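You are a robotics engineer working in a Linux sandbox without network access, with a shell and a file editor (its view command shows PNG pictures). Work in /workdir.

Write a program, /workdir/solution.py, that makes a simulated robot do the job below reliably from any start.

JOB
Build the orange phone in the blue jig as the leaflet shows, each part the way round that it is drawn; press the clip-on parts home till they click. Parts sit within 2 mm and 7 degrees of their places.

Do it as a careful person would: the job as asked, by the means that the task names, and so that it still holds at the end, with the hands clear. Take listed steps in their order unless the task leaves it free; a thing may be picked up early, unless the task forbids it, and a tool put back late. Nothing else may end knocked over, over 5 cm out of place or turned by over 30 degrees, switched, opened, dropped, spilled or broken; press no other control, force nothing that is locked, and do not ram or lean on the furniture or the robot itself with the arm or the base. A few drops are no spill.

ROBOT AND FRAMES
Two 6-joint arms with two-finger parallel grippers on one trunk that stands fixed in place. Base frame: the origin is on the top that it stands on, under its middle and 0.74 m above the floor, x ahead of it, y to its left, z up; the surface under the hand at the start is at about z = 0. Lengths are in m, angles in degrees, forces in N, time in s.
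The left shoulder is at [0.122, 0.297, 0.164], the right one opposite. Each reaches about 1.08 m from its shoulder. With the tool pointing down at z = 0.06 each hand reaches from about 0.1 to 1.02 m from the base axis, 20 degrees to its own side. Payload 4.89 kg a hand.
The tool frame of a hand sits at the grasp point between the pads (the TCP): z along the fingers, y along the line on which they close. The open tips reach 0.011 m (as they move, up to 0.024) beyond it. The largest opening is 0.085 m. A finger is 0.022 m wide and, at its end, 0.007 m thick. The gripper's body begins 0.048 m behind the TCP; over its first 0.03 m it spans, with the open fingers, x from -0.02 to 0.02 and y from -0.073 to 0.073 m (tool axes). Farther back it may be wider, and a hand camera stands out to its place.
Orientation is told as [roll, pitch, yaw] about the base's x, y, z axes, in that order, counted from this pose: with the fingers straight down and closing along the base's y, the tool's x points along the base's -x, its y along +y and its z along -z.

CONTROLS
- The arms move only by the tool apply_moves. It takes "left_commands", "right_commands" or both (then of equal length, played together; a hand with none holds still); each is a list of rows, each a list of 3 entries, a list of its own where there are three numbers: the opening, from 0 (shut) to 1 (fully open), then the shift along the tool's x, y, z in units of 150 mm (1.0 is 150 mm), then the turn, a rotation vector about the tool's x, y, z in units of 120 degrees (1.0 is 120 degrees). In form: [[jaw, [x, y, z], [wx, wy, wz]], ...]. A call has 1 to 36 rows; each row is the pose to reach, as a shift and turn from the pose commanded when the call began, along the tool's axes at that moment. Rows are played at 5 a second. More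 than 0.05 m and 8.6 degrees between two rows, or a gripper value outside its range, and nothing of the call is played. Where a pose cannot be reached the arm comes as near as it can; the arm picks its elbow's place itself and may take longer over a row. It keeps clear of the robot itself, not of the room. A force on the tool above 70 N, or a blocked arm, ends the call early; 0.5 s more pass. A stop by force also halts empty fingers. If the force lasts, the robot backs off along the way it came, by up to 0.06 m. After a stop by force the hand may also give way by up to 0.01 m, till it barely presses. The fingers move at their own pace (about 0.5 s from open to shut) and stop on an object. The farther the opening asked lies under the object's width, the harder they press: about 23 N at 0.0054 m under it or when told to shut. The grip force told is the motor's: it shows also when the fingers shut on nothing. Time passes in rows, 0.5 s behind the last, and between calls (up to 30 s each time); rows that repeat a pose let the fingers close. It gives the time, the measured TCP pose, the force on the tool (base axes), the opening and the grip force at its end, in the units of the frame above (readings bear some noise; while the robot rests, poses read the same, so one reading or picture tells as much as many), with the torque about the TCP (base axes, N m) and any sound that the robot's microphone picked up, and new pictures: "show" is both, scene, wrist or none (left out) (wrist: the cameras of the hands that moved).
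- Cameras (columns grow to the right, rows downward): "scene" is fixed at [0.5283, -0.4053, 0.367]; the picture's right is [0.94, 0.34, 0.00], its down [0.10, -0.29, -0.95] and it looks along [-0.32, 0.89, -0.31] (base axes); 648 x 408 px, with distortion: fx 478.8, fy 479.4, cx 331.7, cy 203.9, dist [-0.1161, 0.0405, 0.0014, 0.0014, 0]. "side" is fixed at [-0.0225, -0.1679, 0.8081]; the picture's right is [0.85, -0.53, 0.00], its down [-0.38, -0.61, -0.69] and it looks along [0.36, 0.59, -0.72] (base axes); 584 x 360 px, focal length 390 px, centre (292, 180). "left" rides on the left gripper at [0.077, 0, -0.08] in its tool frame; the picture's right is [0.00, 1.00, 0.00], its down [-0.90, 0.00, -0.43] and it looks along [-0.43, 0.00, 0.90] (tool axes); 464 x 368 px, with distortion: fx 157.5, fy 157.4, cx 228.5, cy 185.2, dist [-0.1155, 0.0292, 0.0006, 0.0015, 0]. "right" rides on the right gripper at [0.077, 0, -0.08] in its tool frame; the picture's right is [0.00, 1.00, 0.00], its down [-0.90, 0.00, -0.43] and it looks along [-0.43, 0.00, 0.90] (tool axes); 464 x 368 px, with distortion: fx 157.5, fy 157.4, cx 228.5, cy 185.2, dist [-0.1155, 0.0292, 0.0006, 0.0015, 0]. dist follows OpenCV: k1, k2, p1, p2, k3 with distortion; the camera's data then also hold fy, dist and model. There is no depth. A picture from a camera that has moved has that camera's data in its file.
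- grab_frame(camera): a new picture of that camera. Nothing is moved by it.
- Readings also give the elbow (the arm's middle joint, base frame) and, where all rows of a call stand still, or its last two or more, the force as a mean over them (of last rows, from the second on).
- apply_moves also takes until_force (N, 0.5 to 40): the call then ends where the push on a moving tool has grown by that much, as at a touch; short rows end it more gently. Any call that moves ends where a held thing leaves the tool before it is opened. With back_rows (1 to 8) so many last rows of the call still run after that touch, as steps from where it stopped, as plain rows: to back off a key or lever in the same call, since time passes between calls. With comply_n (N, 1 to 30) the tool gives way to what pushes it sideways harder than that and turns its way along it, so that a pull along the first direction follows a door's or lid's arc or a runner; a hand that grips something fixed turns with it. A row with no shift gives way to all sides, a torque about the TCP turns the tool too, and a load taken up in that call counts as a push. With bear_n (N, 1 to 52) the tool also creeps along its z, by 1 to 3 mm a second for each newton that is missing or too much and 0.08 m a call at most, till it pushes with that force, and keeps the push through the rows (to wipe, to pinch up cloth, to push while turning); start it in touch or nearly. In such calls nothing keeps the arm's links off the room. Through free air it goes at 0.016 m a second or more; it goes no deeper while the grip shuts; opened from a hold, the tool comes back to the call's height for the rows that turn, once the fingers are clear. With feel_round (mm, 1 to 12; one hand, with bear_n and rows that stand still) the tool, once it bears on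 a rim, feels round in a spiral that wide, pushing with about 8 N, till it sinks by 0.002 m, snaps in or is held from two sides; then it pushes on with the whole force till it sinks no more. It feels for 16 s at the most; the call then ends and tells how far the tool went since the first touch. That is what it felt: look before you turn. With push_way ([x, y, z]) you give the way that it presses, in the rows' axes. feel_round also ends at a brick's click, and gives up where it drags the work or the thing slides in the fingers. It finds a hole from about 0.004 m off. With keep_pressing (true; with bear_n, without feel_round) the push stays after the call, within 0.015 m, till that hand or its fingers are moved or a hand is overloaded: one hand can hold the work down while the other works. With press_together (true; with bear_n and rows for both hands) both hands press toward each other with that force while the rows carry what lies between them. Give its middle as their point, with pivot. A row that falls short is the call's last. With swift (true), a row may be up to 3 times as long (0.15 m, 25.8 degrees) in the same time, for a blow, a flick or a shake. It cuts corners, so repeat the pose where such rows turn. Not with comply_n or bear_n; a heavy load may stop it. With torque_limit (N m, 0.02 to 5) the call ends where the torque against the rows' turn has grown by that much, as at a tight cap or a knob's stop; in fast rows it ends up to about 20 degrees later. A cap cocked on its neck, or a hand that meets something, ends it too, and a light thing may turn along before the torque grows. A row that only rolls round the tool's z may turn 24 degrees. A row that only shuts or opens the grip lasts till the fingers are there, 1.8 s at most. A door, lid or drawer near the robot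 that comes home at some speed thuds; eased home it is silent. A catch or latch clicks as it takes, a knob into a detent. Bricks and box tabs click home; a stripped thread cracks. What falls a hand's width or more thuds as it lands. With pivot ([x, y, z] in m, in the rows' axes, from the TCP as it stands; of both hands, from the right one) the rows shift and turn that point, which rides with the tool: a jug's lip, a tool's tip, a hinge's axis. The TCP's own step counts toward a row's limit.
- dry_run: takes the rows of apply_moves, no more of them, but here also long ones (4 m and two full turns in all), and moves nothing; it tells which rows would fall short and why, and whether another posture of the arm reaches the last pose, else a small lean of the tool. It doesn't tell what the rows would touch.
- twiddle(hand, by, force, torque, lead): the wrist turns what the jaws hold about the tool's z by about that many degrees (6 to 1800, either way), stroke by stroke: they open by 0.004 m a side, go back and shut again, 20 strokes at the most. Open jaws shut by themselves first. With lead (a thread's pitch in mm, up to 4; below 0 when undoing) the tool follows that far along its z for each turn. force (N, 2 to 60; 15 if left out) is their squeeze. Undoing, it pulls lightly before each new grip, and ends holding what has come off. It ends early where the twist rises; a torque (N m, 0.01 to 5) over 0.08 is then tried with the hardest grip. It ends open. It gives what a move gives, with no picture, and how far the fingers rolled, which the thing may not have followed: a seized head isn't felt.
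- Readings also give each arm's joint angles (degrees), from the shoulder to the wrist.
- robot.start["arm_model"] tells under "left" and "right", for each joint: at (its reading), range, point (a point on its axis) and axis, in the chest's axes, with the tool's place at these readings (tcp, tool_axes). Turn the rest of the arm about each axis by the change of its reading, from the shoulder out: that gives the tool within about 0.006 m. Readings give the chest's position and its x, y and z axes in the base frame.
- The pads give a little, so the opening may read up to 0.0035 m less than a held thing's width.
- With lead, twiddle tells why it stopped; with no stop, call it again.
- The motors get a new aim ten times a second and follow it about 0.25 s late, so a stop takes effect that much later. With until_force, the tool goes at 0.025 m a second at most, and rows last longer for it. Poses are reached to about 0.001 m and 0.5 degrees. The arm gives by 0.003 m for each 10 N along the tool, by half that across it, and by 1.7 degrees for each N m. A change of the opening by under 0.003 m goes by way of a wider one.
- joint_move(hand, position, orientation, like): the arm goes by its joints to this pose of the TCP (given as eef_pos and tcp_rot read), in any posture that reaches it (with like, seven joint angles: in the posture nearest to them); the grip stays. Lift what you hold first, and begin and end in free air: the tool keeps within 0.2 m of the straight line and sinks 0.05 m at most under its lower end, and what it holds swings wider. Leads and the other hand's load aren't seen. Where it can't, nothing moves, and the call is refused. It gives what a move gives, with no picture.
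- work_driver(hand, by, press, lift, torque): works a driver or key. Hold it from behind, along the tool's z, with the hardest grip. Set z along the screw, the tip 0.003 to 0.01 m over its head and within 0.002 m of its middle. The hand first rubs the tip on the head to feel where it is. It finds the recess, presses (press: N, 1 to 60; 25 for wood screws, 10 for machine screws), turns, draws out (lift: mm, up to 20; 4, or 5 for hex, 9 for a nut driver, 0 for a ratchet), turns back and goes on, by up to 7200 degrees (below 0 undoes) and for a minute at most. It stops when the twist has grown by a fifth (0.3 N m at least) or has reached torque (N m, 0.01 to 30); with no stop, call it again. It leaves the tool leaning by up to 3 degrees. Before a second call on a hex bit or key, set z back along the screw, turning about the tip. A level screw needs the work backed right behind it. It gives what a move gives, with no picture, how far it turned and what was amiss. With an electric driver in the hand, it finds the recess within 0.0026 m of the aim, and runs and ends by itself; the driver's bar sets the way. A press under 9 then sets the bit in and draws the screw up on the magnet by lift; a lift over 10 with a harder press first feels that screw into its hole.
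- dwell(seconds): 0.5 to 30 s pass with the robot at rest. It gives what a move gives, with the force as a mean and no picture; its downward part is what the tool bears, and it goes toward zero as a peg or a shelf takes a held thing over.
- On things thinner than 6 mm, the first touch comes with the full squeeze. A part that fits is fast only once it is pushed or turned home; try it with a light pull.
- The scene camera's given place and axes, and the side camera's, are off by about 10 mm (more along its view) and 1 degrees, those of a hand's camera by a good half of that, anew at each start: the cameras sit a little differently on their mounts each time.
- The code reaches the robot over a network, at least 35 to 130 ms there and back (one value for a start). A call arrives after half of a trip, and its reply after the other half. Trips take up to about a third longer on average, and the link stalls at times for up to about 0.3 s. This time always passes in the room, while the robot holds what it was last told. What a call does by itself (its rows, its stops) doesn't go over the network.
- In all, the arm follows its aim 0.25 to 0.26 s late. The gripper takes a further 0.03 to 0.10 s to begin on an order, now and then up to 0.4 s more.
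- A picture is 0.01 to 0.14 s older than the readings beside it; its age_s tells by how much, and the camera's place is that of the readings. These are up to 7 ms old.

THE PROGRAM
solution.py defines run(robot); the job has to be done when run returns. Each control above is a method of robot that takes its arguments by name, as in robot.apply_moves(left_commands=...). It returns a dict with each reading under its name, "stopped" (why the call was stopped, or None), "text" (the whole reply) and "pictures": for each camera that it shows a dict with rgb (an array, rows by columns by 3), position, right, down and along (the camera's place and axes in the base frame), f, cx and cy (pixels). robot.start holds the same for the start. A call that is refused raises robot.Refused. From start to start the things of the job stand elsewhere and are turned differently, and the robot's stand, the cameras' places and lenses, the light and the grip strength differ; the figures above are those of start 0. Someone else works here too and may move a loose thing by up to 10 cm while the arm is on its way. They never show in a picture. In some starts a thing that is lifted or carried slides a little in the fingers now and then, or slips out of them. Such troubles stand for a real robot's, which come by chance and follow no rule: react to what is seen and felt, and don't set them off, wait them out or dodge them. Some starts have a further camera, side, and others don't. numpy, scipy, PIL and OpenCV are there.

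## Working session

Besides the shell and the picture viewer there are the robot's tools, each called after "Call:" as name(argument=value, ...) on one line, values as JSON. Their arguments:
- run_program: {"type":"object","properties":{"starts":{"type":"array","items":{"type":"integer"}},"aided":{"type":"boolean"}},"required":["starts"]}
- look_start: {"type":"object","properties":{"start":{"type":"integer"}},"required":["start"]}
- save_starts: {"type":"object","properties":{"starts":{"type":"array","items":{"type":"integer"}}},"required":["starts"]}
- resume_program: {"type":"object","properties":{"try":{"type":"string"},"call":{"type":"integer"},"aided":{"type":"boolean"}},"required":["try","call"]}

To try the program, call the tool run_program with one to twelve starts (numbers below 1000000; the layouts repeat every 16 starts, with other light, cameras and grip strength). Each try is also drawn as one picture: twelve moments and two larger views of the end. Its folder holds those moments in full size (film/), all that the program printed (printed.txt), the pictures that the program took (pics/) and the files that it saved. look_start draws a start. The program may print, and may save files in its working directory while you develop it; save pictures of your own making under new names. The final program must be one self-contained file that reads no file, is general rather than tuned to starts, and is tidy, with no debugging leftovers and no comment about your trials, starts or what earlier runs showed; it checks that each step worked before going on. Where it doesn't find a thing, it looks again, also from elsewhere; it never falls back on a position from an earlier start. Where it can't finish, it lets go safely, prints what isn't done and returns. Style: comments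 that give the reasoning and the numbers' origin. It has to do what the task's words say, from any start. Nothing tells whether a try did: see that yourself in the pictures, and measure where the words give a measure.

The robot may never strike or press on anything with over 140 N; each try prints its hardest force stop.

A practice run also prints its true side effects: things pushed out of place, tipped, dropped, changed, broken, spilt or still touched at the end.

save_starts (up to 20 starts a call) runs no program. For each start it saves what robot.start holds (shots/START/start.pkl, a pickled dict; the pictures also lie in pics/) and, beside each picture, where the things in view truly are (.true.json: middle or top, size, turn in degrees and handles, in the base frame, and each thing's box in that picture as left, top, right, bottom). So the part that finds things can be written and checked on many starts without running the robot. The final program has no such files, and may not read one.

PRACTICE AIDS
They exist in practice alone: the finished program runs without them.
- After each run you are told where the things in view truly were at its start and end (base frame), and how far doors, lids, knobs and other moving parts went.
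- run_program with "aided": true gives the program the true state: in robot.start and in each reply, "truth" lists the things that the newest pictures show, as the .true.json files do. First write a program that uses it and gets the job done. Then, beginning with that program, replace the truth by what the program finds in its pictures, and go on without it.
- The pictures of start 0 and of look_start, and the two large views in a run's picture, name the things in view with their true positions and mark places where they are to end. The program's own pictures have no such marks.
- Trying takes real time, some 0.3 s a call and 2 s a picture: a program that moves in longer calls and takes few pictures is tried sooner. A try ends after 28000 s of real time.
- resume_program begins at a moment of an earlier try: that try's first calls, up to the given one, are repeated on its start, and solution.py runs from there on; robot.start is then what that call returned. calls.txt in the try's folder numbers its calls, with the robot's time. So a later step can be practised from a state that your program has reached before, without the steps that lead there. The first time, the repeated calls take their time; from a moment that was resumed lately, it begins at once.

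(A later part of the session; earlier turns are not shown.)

Call:
run_program(starts=[66,67], aided=true)

```text
start 66: the program ran to its end; ended at 2623 s after 1720 calls; force stops 1, the hardest at 70 N; side effects: none; picture: runs/038_start66/film.png
truly, at the start (base frame, m): phone frame middle [0.168, 0.226, 0.017], turned -82.0 degrees; earpiece middle [0.183, -0.318, 0.016], turned -96.0 degrees; selfie camera middle [0.306, -0.327, 0.016], turned -95.0 degrees; headphone jack middle [0.121, -0.313, 0.016], turned -95.0 degrees; loudspeaker middle [0.126, -0.251, 0.016], turned -90.0 degrees; vibration motor middle [0.249, -0.261, 0.015], turned -93.0 degrees; green main board middle [0.185, 0.1, 0.015], turned -81.0 degrees; blue port board middle [0.286, 0.069, 0.015], turned -86.0 degrees; teal battery middle [0.256, 0.277, 0.016], turned -78.0 degrees; fingerprint reader middle [0.245, -0.322, 0.015], turned -97.0 degrees; main camera middle [0.13, -0.189, 0.016], turned -96.0 degrees; wide camera middle [0.316, -0.203, 0.016], turned -93.0 degrees; square shield middle [0.192, -0.194, 0.015], turned -97.0 degrees; copper shield middle [0.311, -0.265, 0.015], turned -98.0 degrees; card reader middle [0.437, -0.356, 0.002], turned -113.0 degrees; orange link strip middle [0.376, 0.107, 0.013], turned -79.0 degrees
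truly, at the end (base frame, m): phone frame middle [0.33, -0.065, 0.02], turned -90.0 degrees; earpiece middle [0.33, -0.007, 0.022], turned 90.0 degrees; selfie camera middle [0.347, -0.006, 0.022], turned -90.0 degrees; headphone jack middle [0.313, -0.008, 0.022], turned -90.0 degrees; loudspeaker middle [0.332, -0.141, 0.015], turned 180.0 degrees; vibration motor middle [0.311, -0.12, 0.022], turned -7.0 degrees; green main board middle [0.331, -0.036, 0.023], turned -90.0 degrees; blue port board middle [0.314, -0.103, 0.024], turned -80.0 degrees; teal battery middle [0.33, -0.082, 0.025], turned -90.0 degrees; fingerprint reader middle [0.25, -0.322, 0.015], turned -97.0 degrees; main camera middle [0.347, -0.025, 0.025], turned -180.0 degrees; wide camera middle [0.33, -0.025, 0.025], turned 1.0 degrees; square shield middle [0.337, -0.044, 0.024], turned -180.0 degrees; copper shield middle [0.314, -0.028, 0.024], turned -90.0 degrees; card reader middle [0.321, -0.044, 0.024], turned -90.0 degrees; orange link strip middle [0.356, 0.08, 0.007], turned -34.0 degrees
  the link strip is not to be found
headphone jack 2; earpiece 3; selfie camera 3; vibration motor 2; loudspeaker 2 FAILED; port board 3 FAILED; wide camera 4; main camera 2; square shield 2; card reader 2; copper shield 6; battery 12 FAILED; link strip 1 FAILED
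Not done: link strip, large bracket, small bracket, fingerprint reader, back cover, camera cover

start 67: the program ran to its end; ended at 3568 s after 2285 calls; force stops 0; side effects: none; picture: runs/038_start67/film.png
truly, at the start (base frame, m): phone frame middle [0.247, 0.308, 0.017], turned -101.0 degrees; earpiece middle [0.322, -0.4, 0.016], turned -69.0 degrees; selfie camera middle [0.437, -0.354, 0.016], turned -69.0 degrees; headphone jack middle [0.265, -0.423, 0.016], turned -69.0 degrees; loudspeaker middle [0.242, -0.366, 0.016], turned -64.0 degrees; vibration motor middle [0.357, -0.319, 0.015], turned -67.0 degrees; green main board middle [0.223, 0.183, 0.015], turned -99.0 degrees; blue port board middle [0.308, 0.121, 0.015], turned -105.0 degrees; teal battery middle [0.348, 0.327, 0.016], turned -97.0 degrees; fingerprint reader middle [0.38, -0.377, 0.015], turned -70.0 degrees; main camera middle [0.219, -0.308, 0.016], turned -69.0 degrees; wide camera middle [0.391, -0.239, 0.016], turned -67.0 degrees; square shield middle [0.276, -0.285, 0.015], turned -71.0 degrees; copper shield middle [0.414, -0.296, 0.015], turned -72.0 degrees; card reader middle [0.234, -0.43, 0.008], turned 129.0 degrees; orange link strip middle [0.406, 0.128, 0.013], turned -98.0 degrees
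truly, at the end (base frame, m): phone frame middle [0.33, -0.065, 0.02], turned -90.0 degrees; earpiece middle [0.329, -0.122, 0.023], turned 180.0 degrees; selfie camera middle [0.347, -0.006, 0.022], turned 180.0 degrees; headphone jack middle [0.314, -0.007, 0.022], turned 90.0 degrees; loudspeaker middle [0.347, -0.119, 0.022], turned -90.0 degrees; vibration motor middle [0.311, -0.119, 0.022], turned 77.0 degrees; green main board middle [0.33, -0.035, 0.023], turned -90.0 degrees; blue port board middle [0.327, -0.115, 0.028], turned -87.0 degrees; teal battery middle [0.331, -0.082, 0.022], turned -90.0 degrees; fingerprint reader middle [0.389, -0.375, 0.012], turned -68.0 degrees; main camera middle [0.421, -0.026, 0.003], turned -91.0 degrees; wide camera middle [0.33, -0.025, 0.025], turned -179.0 degrees; square shield middle [0.337, -0.043, 0.024], turned -180.0 degrees; copper shield middle [0.314, -0.028, 0.024], turned -90.0 degrees; card reader middle [0.321, -0.044, 0.024], turned 90.0 degrees; orange link strip middle [0.32, -0.082, 0.028], turned -91.0 degrees
headphone jack 2; earpiece 3 FAILED; selfie camera 4; vibration motor 2; loudspeaker 3; port board 12 FAILED; wide camera 3; main camera 11 FAILED; square shield 2; card reader 2; copper shield 4; battery 2; link strip 12 FAILED
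Not done: link strip, large bracket, small bracket, fingerprint reader, back cover, camera cover
```

```bash
cd /workdir; grep -v "^  *\(hover\|lift\|in hand\|T in hand\|press \)" runs/038_start66/log.txt | cut -c1-210 | sed -n 5,260p
```

```text
  right mount [-1.8  -1.56 -5.87] [-0.27  0.28  0.22] [330.03 -64.63   0.18] -89.97 [0.59 0.64 0.55 0.65 0.64 0.69]
== jig: call 79 t 160 cpu 27
      T lies [168. 226.  17.] yaw -82.0 tilt 0 z [0.013, 0.021] asked [170. 230.] jig [-291. -162.] call 84
  right seen [0: [167.6 226.1  13. ] -82 tilt 0.0 0.81 0.76]
  grip s0 c90 l0>0 feel False play 4.0 tips -4.4 up 0.0 short 0.0 cost -4.5 ferry False right: w -0.1 f 22.6 [-0.1   0.13 -0.03]
  down [ 0.35 -0.07  0.23] [-0.27  0.37  1.96] []
  placed [-0.  0.] -0.0 expl 0.60; phone [-0.05  0.08] -0.09 []
      T placed [0. 0. 0.] yaw 0 tilt 0
== phone frame: call 128 t 246 cpu 31
phone frame: in place
      T lies [ 121. -313.   16.] yaw -95.0 tilt 0 z [0.013, 0.018] asked [ 120. -313.] jig [ 248. -209.] call 133
  left seen [0: [ 120.9 -313.6   12.4] 85 tilt 0.0 0.81 0.87]
  grip s0 c90 l-32>-32 feel False play 4.0 tips 1.4 up 0.0 short 1.0 cost -1.6 ferry False left: w 0.4 f 27.3 [0.07 0.   0.1 ]
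  INJECT headphone jack at [ 240. -116.   66.] call 146
  headphone jack: injected slip
  the fingers stand 3.7 mm apart instead of 8.6
  change 0.10 median 0.02 at [ 336. -158.   24.]
      T lies [220. -74.   3.] yaw -87.0 tilt 0 z [0.0, 0.005] asked [ 336. -158.] jig [   9. -110.] call 158
  right seen
      T lies [220. -74.   3.] yaw -87.0 tilt 0 z [0.0, 0.005] asked [ 241. -112.] jig [   9. -110.] call 162
  right seen [0: [220.6 -73.8   0.2] 93 tilt 0.0 0.89 0.93] [1: [220.6 -73.7   0.2] 93 tilt 0.0 0.59 0.75]
  grip s0 c90 l0>0 feel False play 4.0 tips 1.4 up 0.0 short 0.6 cost -3.7 ferry False right: w 0.7 f 29.1 [-0.14 -0.22  0.23]
  down [0.16 0.4  0.78] [ 0.   -0.27  0.81] []
  placed [-0.13 -0.06] 0.4 expl 0.68; phone [-0.25  0.24] 0.01 []
      T placed [-0.5 -0.  -1.3] yaw 0 tilt 0
== headphone jack: call 190 t 343 cpu 35
headphone jack: in place
      T lies [ 183. -318.   16.] yaw -96.0 tilt 0 z [0.013, 0.018] asked [ 183. -312.] jig [ 253. -147.] call 195
  left seen [0: [ 182.8 -318.5   12.4] 85 tilt 0.0 0.93 0.81]
  grip s0 c0 l0>0 feel False play 4.0 tips 1.4 up 0.0 short 0.6 cost -3.3 ferry False left: w 0.3 f 29.2 [-0.03 -0.11  0.25]
  INJECT earpiece at [313. -42.  61.] call 211
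  earpiece: injected slip
  the fingers stand 4.2 mm apart instead of 8.6
  change 0.33 median 0.02 at [301. -37.  24.]
      T lies [304. -38.  24.] yaw -156.0 tilt 90 z [0.02, 0.029] asked [301. -37.] jig [-27. -26.] call 222
  right seen [2: [302.1 -37.2  18. ] 171 tilt 0.0 0.49 0.42] [3: [303.7 -37.6  19. ] 80 tilt 0.0 0.77 0.61]
  grip s3 c270 l0>48 feel False play 4.0 tips 0.6 up 0.0 short 0.0 cost -7.9 ferry True right: w 0.2 f 25.2 [0.17 0.28 0.33]
  down [-0.1  -0.35 -1.12] [0.11 0.1  1.26] []
      T lies [240. -59.   3.] yaw 90.0 tilt 0 z [0.0, 0.005] asked [240. -65.] jig [ -6. -90.] call 261
  right seen [0: [239.9 -58.1   0.2] 90 tilt 0.0 0.95 0.92] [1: [239.9 -58.1   0.2] 90 tilt 0.0 0.60 0.64]
  grip s0 c180 l0>0 feel False play 4.0 tips 1.4 up 0.0 short 0.6 cost -3.6 ferry False right: w 0.5 f 28.3 [-0.08  0.24  0.26]
  down [0.4  0.02 0.91] [-0.14 -0.07  1.24] []
  placed [-0.17 -0.11] 0.3 expl 0.92; phone [-0.05 -0.11] 0.22 []
      T placed [-0.5  0.  -1.3] yaw -180 tilt 0
== earpiece: call 285 t 482 cpu 39
earpiece: in place
      T lies [ 306. -327.   16.] yaw -95.0 tilt 0 z [0.013, 0.018] asked [ 306. -327.] jig [262. -24.] call 289
  right seen [0: [ 306.6 -326.4   13. ] 84 tilt 0.0 0.72 0.74]
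  grip s0 c180 l0>0 feel False play 4.0 tips 1.1 up 0.0 short 0.9 cost -3.6 ferry False right: w 0.6 f 27.1 [0.05 0.02 0.09]
  INJECT selfie camera at [ 325. -180.   62.] call 305
  selfie camera: injected slip
  the fingers stand 4.1 mm apart instead of 9.6
  change 0.14 median 0.03 at [290. -75.  24.]
      T lies [ 407. -201.    3.] yaw -97.0 tilt 180 z [0.0, 0.005] asked [290. -75.] jig [136.  77.] call 315
  right seen
      T lies [ 407. -201.    3.] yaw -97.0 tilt 180 z [0.0, 0.005] asked [ 335. -180.] jig [136.  77.] call 319
  right seen
      T lies [ 407. -201.    3.] yaw -97.0 tilt 180 z [0.0, 0.005] asked [ 405. -199.] jig [136.  77.] call 328
  right seen [0: [ 407.5 -200.6    0.2] 83 tilt 0.0 0.77 0.70] [1: [ 407.5 -200.6    0.2] 83 tilt 0.0 0.73 0.82]
  grip s1 c0 l48>-32 feel False play 4.0 tips 0.6 up 0.0 short 0.0 cost -7.0 ferry True right: w 0.3 f 26.8 [ 0.19 -0.01  0.22]
  down [-0.34  0.45 -0.06] [-0.35 -0.4   2.06] []
      T lies [252. -66.   3.] yaw -91.0 tilt 0 z [0.0, 0.005] asked [240. -64.] jig [  1. -78.] call 354
  right seen [0: [252.  -65.3   0.2] -1 tilt 0.0 0.79 0.82] [1: [251.9 -65.6   0.2] -1 tilt 0.0 0.36 0.57]
  grip s0 c0 l0>0 feel False play 4.0 tips 1.1 up 0.0 short 0.9 cost -3.6 ferry False right: w 0.4 f 27.7 [0.04 0.01 0.05]
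  down [ 0.14 -0.02  1.4 ] [-0.23  0.03  1.35] []
  placed [0.07 0.06] 0.0 expl 0.11; phone [ 0.01 -0.06] 0.07 []
      T placed [-0.5 -0.  -1.3] yaw -1 tilt 0
== selfie camera: call 386 t 622 cpu 48
selfie camera: in place
      T lies [ 249. -261.   15.] yaw -93.0 tilt 0 z [0.013, 0.018] asked [ 251. -259.] jig [196. -81.] call 390
  right seen [0: [ 249.6 -260.4   13. ] 0 tilt 0.0 0.65 0.77]
  grip s0 c180 l0>0 feel False play 4.0 tips 0.6 up 0.0 short 0.9 cost -3.1 ferry False right: w 0.3 f 24.9 [-0.19  0.13  0.09]
  INJECT vibration motor at [ 262. -232.   61.] call 403
  vibration motor: injected slip
  the fingers stand 5.3 mm apart instead of 10.6
      T lies [ 255. -246.    8.] yaw -97.0 tilt 0 z [0.006, 0.011] asked [ 263. -232.] jig [181. -75.] call 411
  right seen [0: [ 255.4 -246.     6. ] 0 tilt 0.0 0.74 0.83]
  grip s0 c180 l0>0 feel False play 4.0 tips 0.6 up 0.0 short 0.9 cost -2.7 ferry False right: w 0.1 f 25.4 [-0.27  0.07 -0.18]
  down [-0.18 -0.04  0.54] [ 0.05 -0.01  0.85] []
  placed [ 0.25 -0.06] -0.0 expl 0.86; phone [-0.3   0.08] 0.06 []
      T placed [-0.   0.5 -1.8] yaw 81 tilt 0
== vibration motor: call 446 t 702 cpu 52
vibration motor: in place
      T lies [ 131. -251.   16.] yaw -90.0 tilt 0 z [0.013, 0.018] asked [ 126. -252.] jig [ 186. -199.] call 451
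  left seen [0: [ 130.7 -252.1   12.4] -1 tilt 0.0 0.92 0.89]
  grip s0 c180 l0>0 feel False play 4.0 tips 1.4 up 0.0 short 0.6 cost -3.7 ferry False left: w 0.4 f 25.7 [-0.09 -0.11  0.17]
  INJECT loudspeaker at [ 334. -127.   63.] call 465
  loudspeaker: injected slip
  the fingers stand 12.1 mm apart instead of 16.6
  change 0.35 median 0.03 at [ 331. -138.   24.]
      T lies [ 331. -141.   15.] yaw -180.0 tilt 42 z [0.008, 0.023] asked [ 331. -138.] jig [76.  1.] call 476
  right seen [0: [ 331.6 -139.6    8. ] 0 tilt 0.0 0.56 0.49]
  loudspeaker: no hand can take it from where it lies
  change 0.35 median 0.03 at [ 331. -138.   24.]
      T lies [ 331. -141.   15.] yaw -180.0 tilt 42 z [0.008, 0.023] asked [ 331. -138.] jig [76.  1.] call 482
  right seen [0: [ 331.6 -139.7    8. ] -0 tilt 0.0 0.53 0.48]
  loudspeaker: no hand can take it from where it lies
  change 0.35 median 0.03 at [ 331. -138.   24.]
      T lies [ 331. -141.   15.] yaw -180.0 tilt 42 z [0.008, 0.023] asked [ 331. -138.] jig [76.  1.] call 488
  right seen
      T lies [ 331. -141.   15.] yaw -180.0 tilt 42 z [0.008, 0.023] asked [ 332. -140.] jig [76.  1.] call 492
  right seen [0: [ 331.7 -139.2    8. ] 0 tilt 0.0 0.57 0.51]
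  loudspeaker: no hand can take it from where it lies
  change 0.35 median 0.03 at [ 331. -138.   24.]
      T lies [ 331. -141.   15.] yaw -180.0 tilt 42 z [0.008, 0.023] asked [ 331. -138.] jig [76.  1.] call 498
  right seen [0: [ 331.5 -139.7    8. ] 1 tilt 0.0 0.30 0.32]
  loudspeaker: no hand can take it from where it lies
  change 0.35 median 0.04 at [ 331. -138.   24.]
      T lies [ 331. -141.   15.] yaw -180.0 tilt 42 z [0.008, 0.023] asked [ 331. -138.] jig [76.  1.] call 504
  right seen [0: [ 331.5 -139.4    8. ] 0 tilt 0.0 0.57 0.50]
  loudspeaker: no hand can take it from where it lies
  change 0.35 median 0.03 at [ 330. -138.   24.]
      T lies [ 331. -141.   15.] yaw -180.0 tilt 42 z [0.008, 0.023] asked [ 330. -138.] jig [76.  1.] call 510
  right seen [0: [ 331.7 -139.6    8. ] -0 tilt 0.0 0.56 0.49]
  loudspeaker: no hand can take it from where it lies
  change 0.35 median 0.03 at [ 330. -138.   24.]
      T lies [ 331. -141.   15.] yaw -180.0 tilt 42 z [0.008, 0.023] asked [ 330. -138.] jig [76.  1.] call 516
  right seen
      T lies [ 331. -141.   15.] yaw -180.0 tilt 42 z [0.008, 0.023] asked [ 332. -140.] jig [76.  1.] call 520
  right seen [0: [ 331.7 -139.4    8. ] 0 tilt 0.0 0.55 0.49]
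  loudspeaker: no hand can take it from where it lies
  change 0.35 median 0.03 at [ 330. -138.   24.]
      T lies [ 331. -141.   15.] yaw -180.0 tilt 42 z [0.008, 0.023] asked [ 330. -138.] jig [76.  1.] call 526
  right seen
      T lies [ 331. -141.   15.] yaw -180.0 tilt 42 z [0.008, 0.023] asked [ 332. -139.] jig [76.  1.] call 530
  right seen [0: [ 331.6 -139.6    8. ] 0 tilt 0.0 0.32 0.34]
  loudspeaker: no hand can take it from where it lies
  change 0.36 median 0.03 at [ 330. -138.   24.]
      T lies [ 331. -141.   15.] yaw -180.0 tilt 42 z [0.008, 0.023] asked [ 330. -138.] jig [76.  1.] call 536
  right seen
      T lies [ 331. -141.   15.] yaw -180.0 tilt 42 z [0.008, 0.023] asked [ 332. -140.] jig [76.  1.] call 540
  right seen [0: [ 331.6 -139.4    8. ] 1 tilt 0.0 0.55 0.49]
  loudspeaker: no hand can take it from where it lies
  change 0.35 median 0.02 at [ 330. -138.   24.]
      T lies [ 331. -141.   15.] yaw -180.0 tilt 42 z [0.008, 0.023] asked [ 330. -138.] jig [76.  1.] call 546
  right seen
      T lies [ 331. -141.   15.] yaw -180.0 tilt 42 z [0.008, 0.023] asked [ 332. -139.] jig [76.  1.] call 550
  right seen [0: [ 331.7 -139.7    8. ] -0 tilt 0.0 0.31 0.34] [2: [ 331.7 -134.9   15.3] 179 tilt 0.0 0.53 0.40]
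  grip s2 c180 l0>48 feel False play 4.0 tips 10.6 up 0.0 short 0.0 cost -8.0 ferry True right: w -4.8 f 0.1 [ 0.03  0.13 -0.08]
  loudspeaker: the fingers stand 11.8 mm apart instead of 16.6
  change 0.35 median 0.03 at [ 331. -138.   24.]
      T lies [ 331. -141.   15.] yaw -180.0 tilt 42 z [0.008, 0.023] asked [ 331. -138.] jig [76.  1.] call 563
  right seen [0: [ 331.6 -139.8    8. ] 0 tilt 0.0 0.31 0.33]
  loudspeaker: no hand can take it from where it lies
== loudspeaker: call 563 t 880 cpu 88
loudspeaker: in place
      T lies [185. 100.  15.] yaw -81.0 tilt 0 z [0.013, 0.016] asked [184. 101.] jig [-165. -145.] call 567
  right seen [0: [185.5 100.6  13. ] -80 tilt 0.0 0.79 0.72]
  grip s0 c90 l0>0 feel False play 4.0 tips -2.5 up 0.0 short 0.8 cost -3.5 ferry False right: w -0.1 f 24.2 [-0.17 -0.22  0.35]
  down [0.41 0.26 0.63] [-0.27 -0.05  1.09] []
  placed [0.03 0.28] 0.1 expl 0.70; phone [-0.25  0.44] -0.05 []
      T placed [-0.5  1.  -2. ] yaw 0 tilt 0
== main board: call 595 t 927 cpu 89
main board: in place
      T lies [286.  69.  15.] yaw -86.0 tilt 0 z [0.013, 0.018] asked [286.  69.] jig [-134.  -44.] call 600
  left seen [0: [285.8  68.2  12.4] -86 tilt 0.0 0.86 0.75]
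  grip s0 c180 l-12>-12 feel False play 4.0 tips -2.4 up 0.0 short 0.9 cost -2.7 ferry False left: w 0.0 f 28.4 [0.06 0.   0.2 ]
  INJECT port board at [ 330. -121.   61.] call 619
  port board: injected slip
  the fingers stand 15.3 mm apart instead of 19.8
  change 0.33 median 0.04 at [ 315. -106.   24.]
      T lies [ 318. -105.   24.] yaw -86.0 tilt 14 z [0.02, 0.029] asked [ 315. -106.] jig [ 40. -12.] call 630
  right seen [0: [ 318.4 -105.    19. ] -86 tilt 0.0 0.60 0.51]
  port board: no hand can take it from where it lies
  change 0.34 median 0.03 at [ 316. -106.   24.]
      T lies [ 318. -105.   24.] yaw -86.0 tilt 14 z [0.02, 0.029] asked [ 316. -106.] jig [ 40. -12.] call 637
  right seen [0: [ 318.1 -105.    21.5] -87 tilt 0.0 0.62 0.53]
      T lies [ 318. -105.   24.] yaw -86.0 tilt 14 z [0.02, 0.029] asked [ 318. -105.] jig [ 40. -12.] call 642
  left seen [0: [ 317.9 -106.2   21. ] -84 tilt 0.0 0.65 0.60]
  grip s0 c180 l-12>-12 feel False play 4.0 tips -1.2 up 0.0 short 0.0 cost 0.4 ferry False left: w -2.2 f 8.6 [-1.09 -0.17  3.74]
  port board: the fingers stand 17.6 mm apart instead of 19.8
  change 0.34 median 0.04 at [ 315. -104.   24.]
      T lies [ 317. -104.   24.] yaw -83.0 tilt 13 z [0.02, 0.029] asked [ 315. -104.] jig [ 39. -13.] call 658
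  right seen [0: [ 317.  -103.9   19. ] -82 tilt 0.0 0.62 0.52]
  port board: no hand can take it from where it lies
  change 0.34 median 0.03 at [ 315. -105.   24.]
      T lies [ 317. -104.   24.] yaw -83.0 tilt 13 z [0.02, 0.029] asked [ 315. -105.] jig [ 39. -13.] call 664
  right seen [0: [ 317.3 -103.7   19. ] -83 tilt 0.0 0.58 0.50]
  port board: no hand can take it from where it lies
  change 0.34 median 0.04 at [ 315. -104.   24.]
      T lies [ 317. -104.   24.] yaw -83.0 tilt 13 z [0.02, 0.029] asked [ 315. -104.] jig [ 39. -13.] call 670
  right seen [0: [ 316.8 -103.9   19. ] -82 tilt 0.0 0.63 0.54]
  port board: no hand can take it from where it lies
  change 0.34 median 0.03 at [ 315. -104.   24.]
      T lies [ 317. -104.   24.] yaw -83.0 tilt 13 z [0.02, 0.029] asked [ 315. -104.] jig [ 39. -13.] call 676
  right seen [0: [ 317.4 -103.8   19. ] -83 tilt 0.0 0.64 0.55]
  port board: no hand can take it from where it lies
  change 0.34 median 0.05 at [ 315. -105.   24.]
      T lies [ 317. -104.   24.] yaw -83.0 tilt 13 z [0.02, 0.029] asked [ 315. -105.] jig [ 39. -13.] call 682
  right seen [0: [ 317.4 -103.8   19. ] -83 tilt 0.0 0.60 0.51]
  port board: no hand can take it from where it lies
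  change 0.34 median 0.03 at [ 315. -104.   24.]
      T lies [ 317. -104.   24.] yaw -83.0 tilt 13 z [0.02, 0.029] asked [ 315. -104.] jig [ 39. -13.] call 688
  right seen [0: [ 317.6 -103.8   19. ] -83 tilt 0.0 0.62 0.52]
  port board: no hand can take it from where it lies
  change 0.34 median 0.04 at [ 315. -104.   24.]
      T lies [ 317. -104.   24.] yaw -83.0 tilt 13 z [0.02, 0.029] asked [ 315. -104.] jig [ 39. -13.] call 694
  right seen [0: [ 317.  -103.9   19. ] -81 tilt 0.0 0.60 0.50]
  port board: no hand can take it from where it lies
  change 0.34 median 0.03 at [ 315. -104.   24.]
      T lies [ 317. -104.   24.] yaw -83.0 tilt 13 z [0.02, 0.029] asked [ 315. -104.] jig [ 39. -13.] call 700
  right seen [0: [ 317.3 -104.1   21.6] -83 tilt 0.0 0.64 0.54]
  grip s0 c0 l12>12 feel False play 1.5 tips -1.2 up 0.0 short 0.0 cost 3.5 ferry False right: w -2.5 f 14.7 [-0.1  -1.53  0.73]
  port board: the fingers stand 17.3 mm apart instead of 19.8
  change 0.35 median 0.04 at [ 315. -103.   24.]
      T lies [ 316. -104.   24.] yaw -82.0 tilt 12 z [0.02, 0.029] asked [ 315. -103.] jig [ 39. -14.] call 721
  right seen [0: [ 316.2 -103.2   19. ] -83 tilt 0.0 0.62 0.55]
  port board: no hand can take it from where it lies
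== port board: call 721 t 1103 cpu 96
port board: in place
      T lies [ 321. -203.   16.] yaw -93.0 tilt 0 z [0.013, 0.019] asked [ 316. -200.] jig [138.  -9.] call 725
  right seen [0: [ 320.7 -203.    13. ] -2 tilt 0.0 0.76 0.72]
  grip s0 c90 l0>0 feel False play 4.0 tips 0.6 up 0.0 short 1.2 cost -3.3 ferry False right: w 0.7 f 24.7 [-0.06  0.3   0.02]
  INJECT wide camera at [317. -31.  65.] call 745
  wide camera: injected slip
  the fingers stand 6.2 mm apart instead of 10.6
  change 0.39 median 0.04 at [313. -70.  24.]
      T lies [313. -70.  23.] yaw 57.0 tilt 180 z [0.02, 0.026] asked [313. -70.] jig [  5. -17.] call 755
  right seen [1: [313.6 -70.1  19. ] 58 tilt 0.0 0.81 0.83]
  grip s1 c180 l48>-32 feel False play 4.0 tips 2.2 up 0.0 short 0.0 cost -7.0 ferry True right: w 0.2 f 23.3 [-0.03 -0.13  0.15]
  down [-0.51  0.16 -0.95] [-0.81 -0.55  2.89] []
      T lies [236. -61.   6.] yaw 44.0 tilt 90 z [0.0, 0.011] asked [239. -64.] jig [ -4. -94.] call 777
  right seen [2: [236.8 -60.7   0.2] 43 tilt 0.0 0.85 0.80]
  grip s2 c180 l0>48 feel False play 4.0 tips 1.6 up 0.0 short 0.0 cost -8.2 ferry True right: w 0.3 f 24.7 [ 0.19  0.08 -0.01]
  down [-0.14 -0.18 -0.07] [-0.64 -0.24  2.33] []
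      T lies [419. -44.   3.] yaw 1.0 tilt 0 z [0.0, 0.006] asked [420. -50.] jig [-21.  89.] call 809
  right seen [0: [419.4 -43.5   0.2] 1 tilt 0.0 0.74 0.76]
  grip s0 c270 l0>0 feel False play 4.0 tips 0.6 up 0.0 short 1.2 cost -3.3 ferry False right: w 0.9 f 25.2 [-0.04 -0.22 -0.05]
  down [0.14 0.54 0.95] [-0.06 -0.38  1.06] []
  placed [-0.36  0.3 ] 0.1 expl 0.89; phone [-0.06 -0.33] -0.11 []
      T placed [-1.   1.   0.8] yaw 90 tilt 0
== wide camera: call 844 t 1271 cpu 105
wide camera: in place, clicked home
      T lies [ 135. -190.   16.] yaw -96.0 tilt 0 z [0.013, 0.019] asked [ 129. -189.] jig [ 125. -195.] call 849
  left seen [0: [ 135.1 -190.3   12.4] -5 tilt 0.0 0.91 0.90]
  grip s0 c180 l0>0 feel False play 4.0 tips 0.6 up 0.0 short 2.2 cost -2.7 ferry False left: w 0.4 f 25.8 [ 0.14 -0.27  0.19]
  INJECT main camera at [ 162. -171.   62.] call 860
  main camera: injected slip
  the fingers stand 8.0 mm apart instead of 13.6
      T lies [ 152. -175.    9.] yaw -96.0 tilt 0 z [0.006, 0.012] asked [ 160. -171.] jig [ 110. -178.] call 868
  left seen [0: [ 152.1 -176.2    5.4] -6 tilt 0.0 0.93 0.93] [1: [ 152.2 -175.6    5.4] -6 tilt 0.0 0.79 0.83] [2: [ 152.6 -172.2    5.2] -1 tilt 0.0 0.41 0.42]
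  grip s0 c180 l0>0 feel False play 4.0 tips 0.6 up 0.0 short 2.2 cost -1.9 ferry False left: w 0.3 f 27.7 [ 0.17 -0.2   0.03]
  down [ 0.2  -0.17  1.74] [0.05 0.18 0.94] []
  placed [-0.08 -0.12] -0.8 expl 0.08; phone [0.02 0.13] 0.02 []
      T placed [0.  0.5 0.8] yaw -90 tilt 0
== main camera: call 899 t 1350 cpu 107
main camera: in place, clicked home
      T lies [ 197. -194.   15.] yaw -97.0 tilt 0 z [0.013, 0.017] asked [ 193. -194.] jig [ 129. -133.] call 904
  right seen [0: [ 196.9 -193.8   13. ] 83 tilt 0.0 0.70 0.52]
  square shield: it does not show where it was seen
      T lies [ 197. -194.   15.] yaw -97.0 tilt 0 z [0.013, 0.017] asked [ 197. -194.] jig [ 129. -133.] call 912
  right seen [0: [ 196.9 -193.7   13. ] 83 tilt 0.0 0.67 0.61]
  grip s0 c270 l0>0 feel False play 4.0 tips 0.6 up 0.0 short 1.2 cost -3.0 ferry False right: w 0.4 f 27.5 [-0.19  0.03  0.25]
  INJECT square shield at [290. -94.  64.] call 927
  square shield: injected slip
  the fingers stand 13.0 mm apart instead of 17.7
```

```bash
cd /workdir; cat > v/brief.sh <<'E'
#!/bin/bash
# brief.sh RUN [from-pattern]
grep -v "^  *\(hover\|lift\|in hand\|T in hand\|press \|down\|placed\|.*injected slip\)\|: in place" /workdir/runs/$1/log.txt | sed -e 's/ feel False//; s/ play 4.0//; s/ ferry False//; s/ tilt 0.0//g; s/ up 0.0//; s/  */ /g; s/ f [0-9.]* \[.*//; s/\.0\b//g; s/asked \[[^]]*\]//' | cut -c1-170 | awk '!(/^ change/ && prev ~ /no hand/) {print} {prev=$0}'
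E
chmod +x v/brief.sh; v/brief.sh 038_start66 | sed -n '/INJECT square/,$p' | uniq | head -150
```

```text
 INJECT square shield at [290. -94. 64.] call 927
 the fingers stand 13 mm apart instead of 17.7
 change 0.37 median 0.04 at [ 286. -109. 23.]
 T lies [ 279. -117. 10.] yaw -94 tilt 0 z [0.008, 0.012]  jig [ 52. -51.] call 939
 right seen [0: [ 279.1 -116.9 8. ] -3 0.68 0.61] [1: [ 279.1 -116.9 8. ] -3 0.67 0.61]
 grip s0 c90 l0>0 tips 0.3 short 1.5 cost -2.6 right: w 0.2
 T placed [-0.5 0.5 -0.2] yaw -90 tilt 0
== square shield: call 979 t 1457 cpu 111
 T lies [ 437. -356. 2.] yaw -113 tilt 0 z [0, 0.004]  jig [291. 107.] call 983
 right seen [0: [ 437.3 -355.4 0.2] 67 0.90 0.88]
 grip s0 c180 l0>0 tips 0.6 short 1.2 cost -2.5 right: w 0.1
 INJECT card reader at [ 369. -194. 62.] call 998
 the fingers stand 8.5 mm apart instead of 13.8
 change 0.20 median 0.04 at [332. -27. 24.]
 T lies [ 385. -199. 2.] yaw -111 tilt 0 z [0, 0.004]  jig [134. 55.] call 1008
 right seen
 T lies [ 385. -199. 2.] yaw -111 tilt 0 z [0, 0.004]  jig [134. 55.] call 1012
 right seen [0: [ 384.8 -198.9 0.2] 69 0.91 0.89]
 grip s0 c180 l0>0 tips 0.6 short 1.2 cost -2.5 right: w 0.2
 T placed [ 0. 0.5 -2.2] yaw 0 tilt 0
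== card reader: call 1058 t 1557 cpu 117
 T lies [ 316. -265. 15.] yaw -98 tilt 0 z [0.013, 0.017]  jig [200. -14.] call 1062
 right seen [0: [ 316.1 -264.4 13. ] 82 0.69 0.79]
 grip s0 c180 l0>0 tips 0.6 short 2.3 cost -2 right: w 0.4
 INJECT copper shield at [ 305. -135. 64.] call 1076
 the fingers stand 4.9 mm apart instead of 9.8
 change 0.39 median 0.03 at [ 333. -164. 24.]
 T lies [ 334. -178. 8.] yaw -102 tilt 0 z [0.006, 0.01]  jig [113. 4.] call 1086
 right seen [0: [ 334.4 -177.5 6. ] 78 0.45 0.67] [1: [ 334.4 -177.5 6. ] 78 0.45 0.67]
 grip s0 c270 l0>0 tips 1.5 short 5.1 cost 3.2 ferry True right: w -4.8
 copper shield: the fingers stand 7 mm apart instead of 11.8
 change 0.39 median 0.04 at [ 333. -164. 24.]
 T lies [ 334. -178. 8.] yaw -102 tilt 0 z [0.006, 0.01]  jig [113. 4.] call 1102
 right seen [0: [ 334.3 -177.4 6. ] 78 0.45 0.66] [1: [ 334.4 -177.4 6. ] 78 0.44 0.66]
 >> 1109 stopped in row 1 (right hand): the force on the tool passed its limit at 70 N (the readings are from after the stop); the commanded pose is now the measured one
 grip s0 c90 l0>0 tips 1.5 short 5.1 cost 9.2 ferry True right: w -2.1
 copper shield: the fingers stand 9.7 mm apart instead of 11.8
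 change 0.39 median 0.03 at [ 332. -164. 24.]
 T lies [ 333. -178. 8.] yaw -102 tilt 0 z [0.006, 0.01]  jig [113. 3.] call 1118
 right seen [0: [ 333.8 -177.3 6. ] 78 0.41 0.64] [1: [ 333.7 -177.2 6. ] 78 0.40 0.65]
 T lies [ 333. -178. 8.] yaw -102 tilt 0 z [0.006, 0.01]  jig [113. 3.] call 1123
 left seen [0: [ 333.2 -178.5 5.4] 77 0.55 0.68] [1: [ 333.2 -178.5 5.4] 77 0.54 0.68]
 grip s0 c270 l0>0 tips 1.5 short 5.1 cost 15.1 ferry True left: w -6.6
 copper shield: the fingers stand 5.2 mm apart instead of 11.8
 >> 1134 stopped in row 1 (left hand): the held thing left the tool; the commanded pose is now the measured one
 change 0.39 median 0.04 at [ 334. -165. 24.]
 T lies [ 335. -178. 8.] yaw -103 tilt 0 z [0.006, 0.01]  jig [113. 5.] call 1141
 right seen [0: [ 335.7 -177.4 6. ] 77 0.38 0.63] [1: [ 335.7 -177.3 6. ] 77 0.37 0.63]
 T lies [ 335. -178. 8.] yaw -103 tilt 0 z [0.006, 0.01]  jig [113. 5.] call 1146
 left seen [0: [ 335.4 -179. 5.4] 77 0.57 0.74] [1: [ 335.4 -179. 5.4] 77 0.56 0.74]
 grip s0 c180 l0>0 play 1.5 tips 0.6 short 2.3 cost 18.1 ferry True left: w -0
 T lies [241. -63. 2.] yaw -135 tilt 0 z [0, 0.004]  jig [ -2. -89.] call 1181
 left seen [0: [240.5 -64.2 -0.4] 45 0.78 0.81] [1: [240.5 -64.2 -0.4] 45 0.77 0.80]
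 grip s0 c0 l0>0 tips 0.6 short 2.3 cost -2 left: w 0.4
 T placed [ 0. 1. -0.2] yaw -1 tilt 0
== copper shield: call 1209 t 1792 cpu 141
 T lies [256. 277. 16.] yaw -78 tilt 0 z [0.013, 0.018]  jig [-342. -74.] call 1214
 right seen [0: [256.5 277.1 13. ] -78 0.88 0.91]
 grip s0 c90 l0>0 tips 0.6 short 0 cost -4.1 right: w 0.5
 INJECT battery at [311. 15. 59.] call 1226
 the fingers stand 46.8 mm apart instead of 51.6
 change 0.37 median 0.05 at [310. 40. 23.]
 T lies [309. 28. 17.] yaw -76 tilt 20 z [0.006, 0.027]  jig [-93. -21.] call 1237
 left seen [0: [296.5 23.6 9.3] -76 tilt 9.7 0.39 0.45]
 grip s0 c90 l0>0 tips 0.6 up 5.2 short 0 cost -0.2 ferry True left: w -3.8
 battery: the fingers stand 47.8 mm apart instead of 51.6
 change 0.37 median 0.05 at [306. 40. 23.]
 T lies [304. 29. 16.] yaw -75 tilt 19 z [0.006, 0.027]  jig [-94. -26.] call 1260
 left seen [0: [304. 27.2 11.2] -75 tilt 16.3 0.51 0.55]
 grip s0 c270 l0>0 tips 0.6 short 0 cost 5.8 ferry True left: w 0.4
 T lies [211. -64. 3.] yaw -45 tilt 0 z [0, 0.005]  jig [ -1. -119.] call 1297
 left seen [0: [210.6 -65.5 -0.4] -45 0.94 0.94]
 grip s0 c270 l0>0 tips 0.6 short 0 cost -4.3 left: w 0.5
 T placed [-2. 0. 1.7] yaw 0 tilt 2
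 battery: it lies 2.7 mm and 0 degrees off its place
 change 0.35 median 0.08 at [331. -80. 23.]
 T lies [330. -80. 25.] yaw -90 tilt 2 z [0.022, 0.029]  jig [15. -0.] call 1333
 left seen [0: [329.7 -80.5 21.5] -90 0.59 0.69]
 grip s0 c270 l0>0 tips 0.6 short 0 cost 7.8 ferry True left: w 0.1
 T lies [210. -64. 3.] yaw -135 tilt 0 z [0, 0.005]  jig [ -1. -120.] call 1357
 left seen [0: [210. -64.9 -0.4] -135 0.94 0.94]
 grip s0 c270 l0>0 tips 0.6 short 0 cost -4.3 left: w 0.5
 T placed [-1. 0. 2.7] yaw -1 tilt 4
 battery: it lies 2.2 mm and 1 degrees off its place
 change 0.35 median 0.09 at [330. -82. 23.]
 T lies [330. -81. 26.] yaw -91 tilt 4 z [0.021, 0.03]  jig [16. -0.] call 1390
 left seen [0: [329.5 -82.1 23. ] -91 tilt 6.9 0.64 0.71]
 grip s0 c90 l0>0 tips 0.6 short 0 cost -2.2 left: w 0.3
 battery: the left hand stays 2 mm short: stopped in row 2 (left hand): the force on the tool changed by as much as was asked; the commanded pose now lies on the row's li
 T lies [210. -64. 3.] yaw -90 tilt 0 z [0, 0.005]  jig [ -1. -120.] call 1418
 left seen [0: [210. -64.8 -0.4] -90 0.95 0.94]
 grip s0 c90 l0>0 tips 0.6 short 0 cost -3.3 left: w 0.4
 T placed [-2. 0. 1.7] yaw -3 tilt 3
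 battery: it lies 2 mm and 3 degrees off its place
 change 0.35 median 0.09 at [330. -81. 23.]
 T lies [330. -80. 25.] yaw -93 tilt 3 z [0.021, 0.029]  jig [15. -0.] call 1442
 left seen [0: [329.8 -81.2 20.7] -93 tilt 1.5 0.69 0.75]
 T lies [330. -80. 25.] yaw -93 tilt 3 z [0.021, 0.029]  jig [15. -0.] call 1447
 right seen [0: [330. -80.3 22.8] -93 tilt 5 0.71 0.72]
 grip s0 c90 l0>0 tips 0.6 short 0 cost -0.2 right: w 0.4
 T placed [-1. -1. 1.7] yaw -3 tilt 3
 battery: its top feels +2.4 mm off its height
 change 0.35 median 0.09 at [329. -82. 23.]
 T lies [329. -80. 25.] yaw -93 tilt 3 z [0.02, 0.03]  jig [15. -1.] call 1486
 left seen [0: [329.1 -81.2 21.2] -93 0.60 0.67]
 grip s0 c0 l42>42 tips 2.9 short 3.6 cost 17.8 ferry True left: w 0.7
 T lies [210. -63. 3.] yaw 178 tilt 0 z [0, 0.005]  jig [ -2. -120.] call 1509
 left seen [0: [210.1 -63.5 -0.4] 178 0.93 0.93]
 grip s0 c90 l0>0 tips 0.6 short 0 cost -3.2 left: w 0.4
 T placed [-2. 0. 2.7] yaw 1 tilt 3
 battery: it lies 2.4 mm and 1 degrees off its place
 change 0.35 median 0.09 at [331. -81. 23.]
 T lies [330. -80. 26.] yaw -89 tilt 3 z [0.022, 0.03]  jig [15. -0.] call 1547
 left seen [0: [330.1 -81. 21. ] -90 0.68 0.75]
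 T lies [330. -80. 26.] yaw -89 tilt 3 z [0.022, 0.03]  jig [15. -0.] call 1552
 right seen [0: [331.6 -79.2 19. ] -89 0.74 0.77]
 grip s0 c270 l0>0 tips 0.6 short 0 cost 1.9 right: w 0.2
 T placed [0. 0. 2.7] yaw 0 tilt 8
 battery: its top feels +4.5 mm off its height
== battery: call 1587 t 2397 cpu 189
 T lies [376. 107. 13.] yaw -79 tilt 0 z [0.012, 0.014]  jig [-172. 46.] call 1592
 right seen [0: [376.1 107.4 12. ] 101 0.56 0.69]
 grip s0 c180 l0>0 tips -1.6 short 4.9 cost -1.1 right: w 0.5
 INJECT link strip at [365. 70. 53.] call 1604
 the fingers stand 64.7 mm apart instead of 69.5
 change 0.34 median 0.11 at [330. -83. 23.]
 T lies [356. 80. 7.] yaw -34 tilt 180 z [0.006, 0.009]  jig [-145. 26.] call 1615
 left seen
 T lies [356. 80. 7.] yaw -34 tilt 180 z [0.006, 0.009]  jig [-145. 26.] call 1619
 left seen
 T lies [356. 80. 7.] yaw -34 tilt 180 z [0.006, 0.009]  jig [-145. 26.] call 1628
 left seen
 T lies [356. 80. 7.] yaw -34 tilt 180 z [0.006, 0.009]  jig [-145. 26.] call 1632
 left seen
 T lies [356. 80. 7.] yaw -34 tilt 180 z [0.006, 0.009]  jig [-145. 26.] call 1661
 left seen
 T lies [356. 80. 7.] yaw -34 tilt 180 z [0.006, 0.009]  jig [-145. 26.] call 1718
 right seen
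 the link strip is not to be found
== link strip: call 1718 t 2619 cpu 212
Not done: link strip, large bracket, small bracket, fingerprint reader, back cover, camera cover
```

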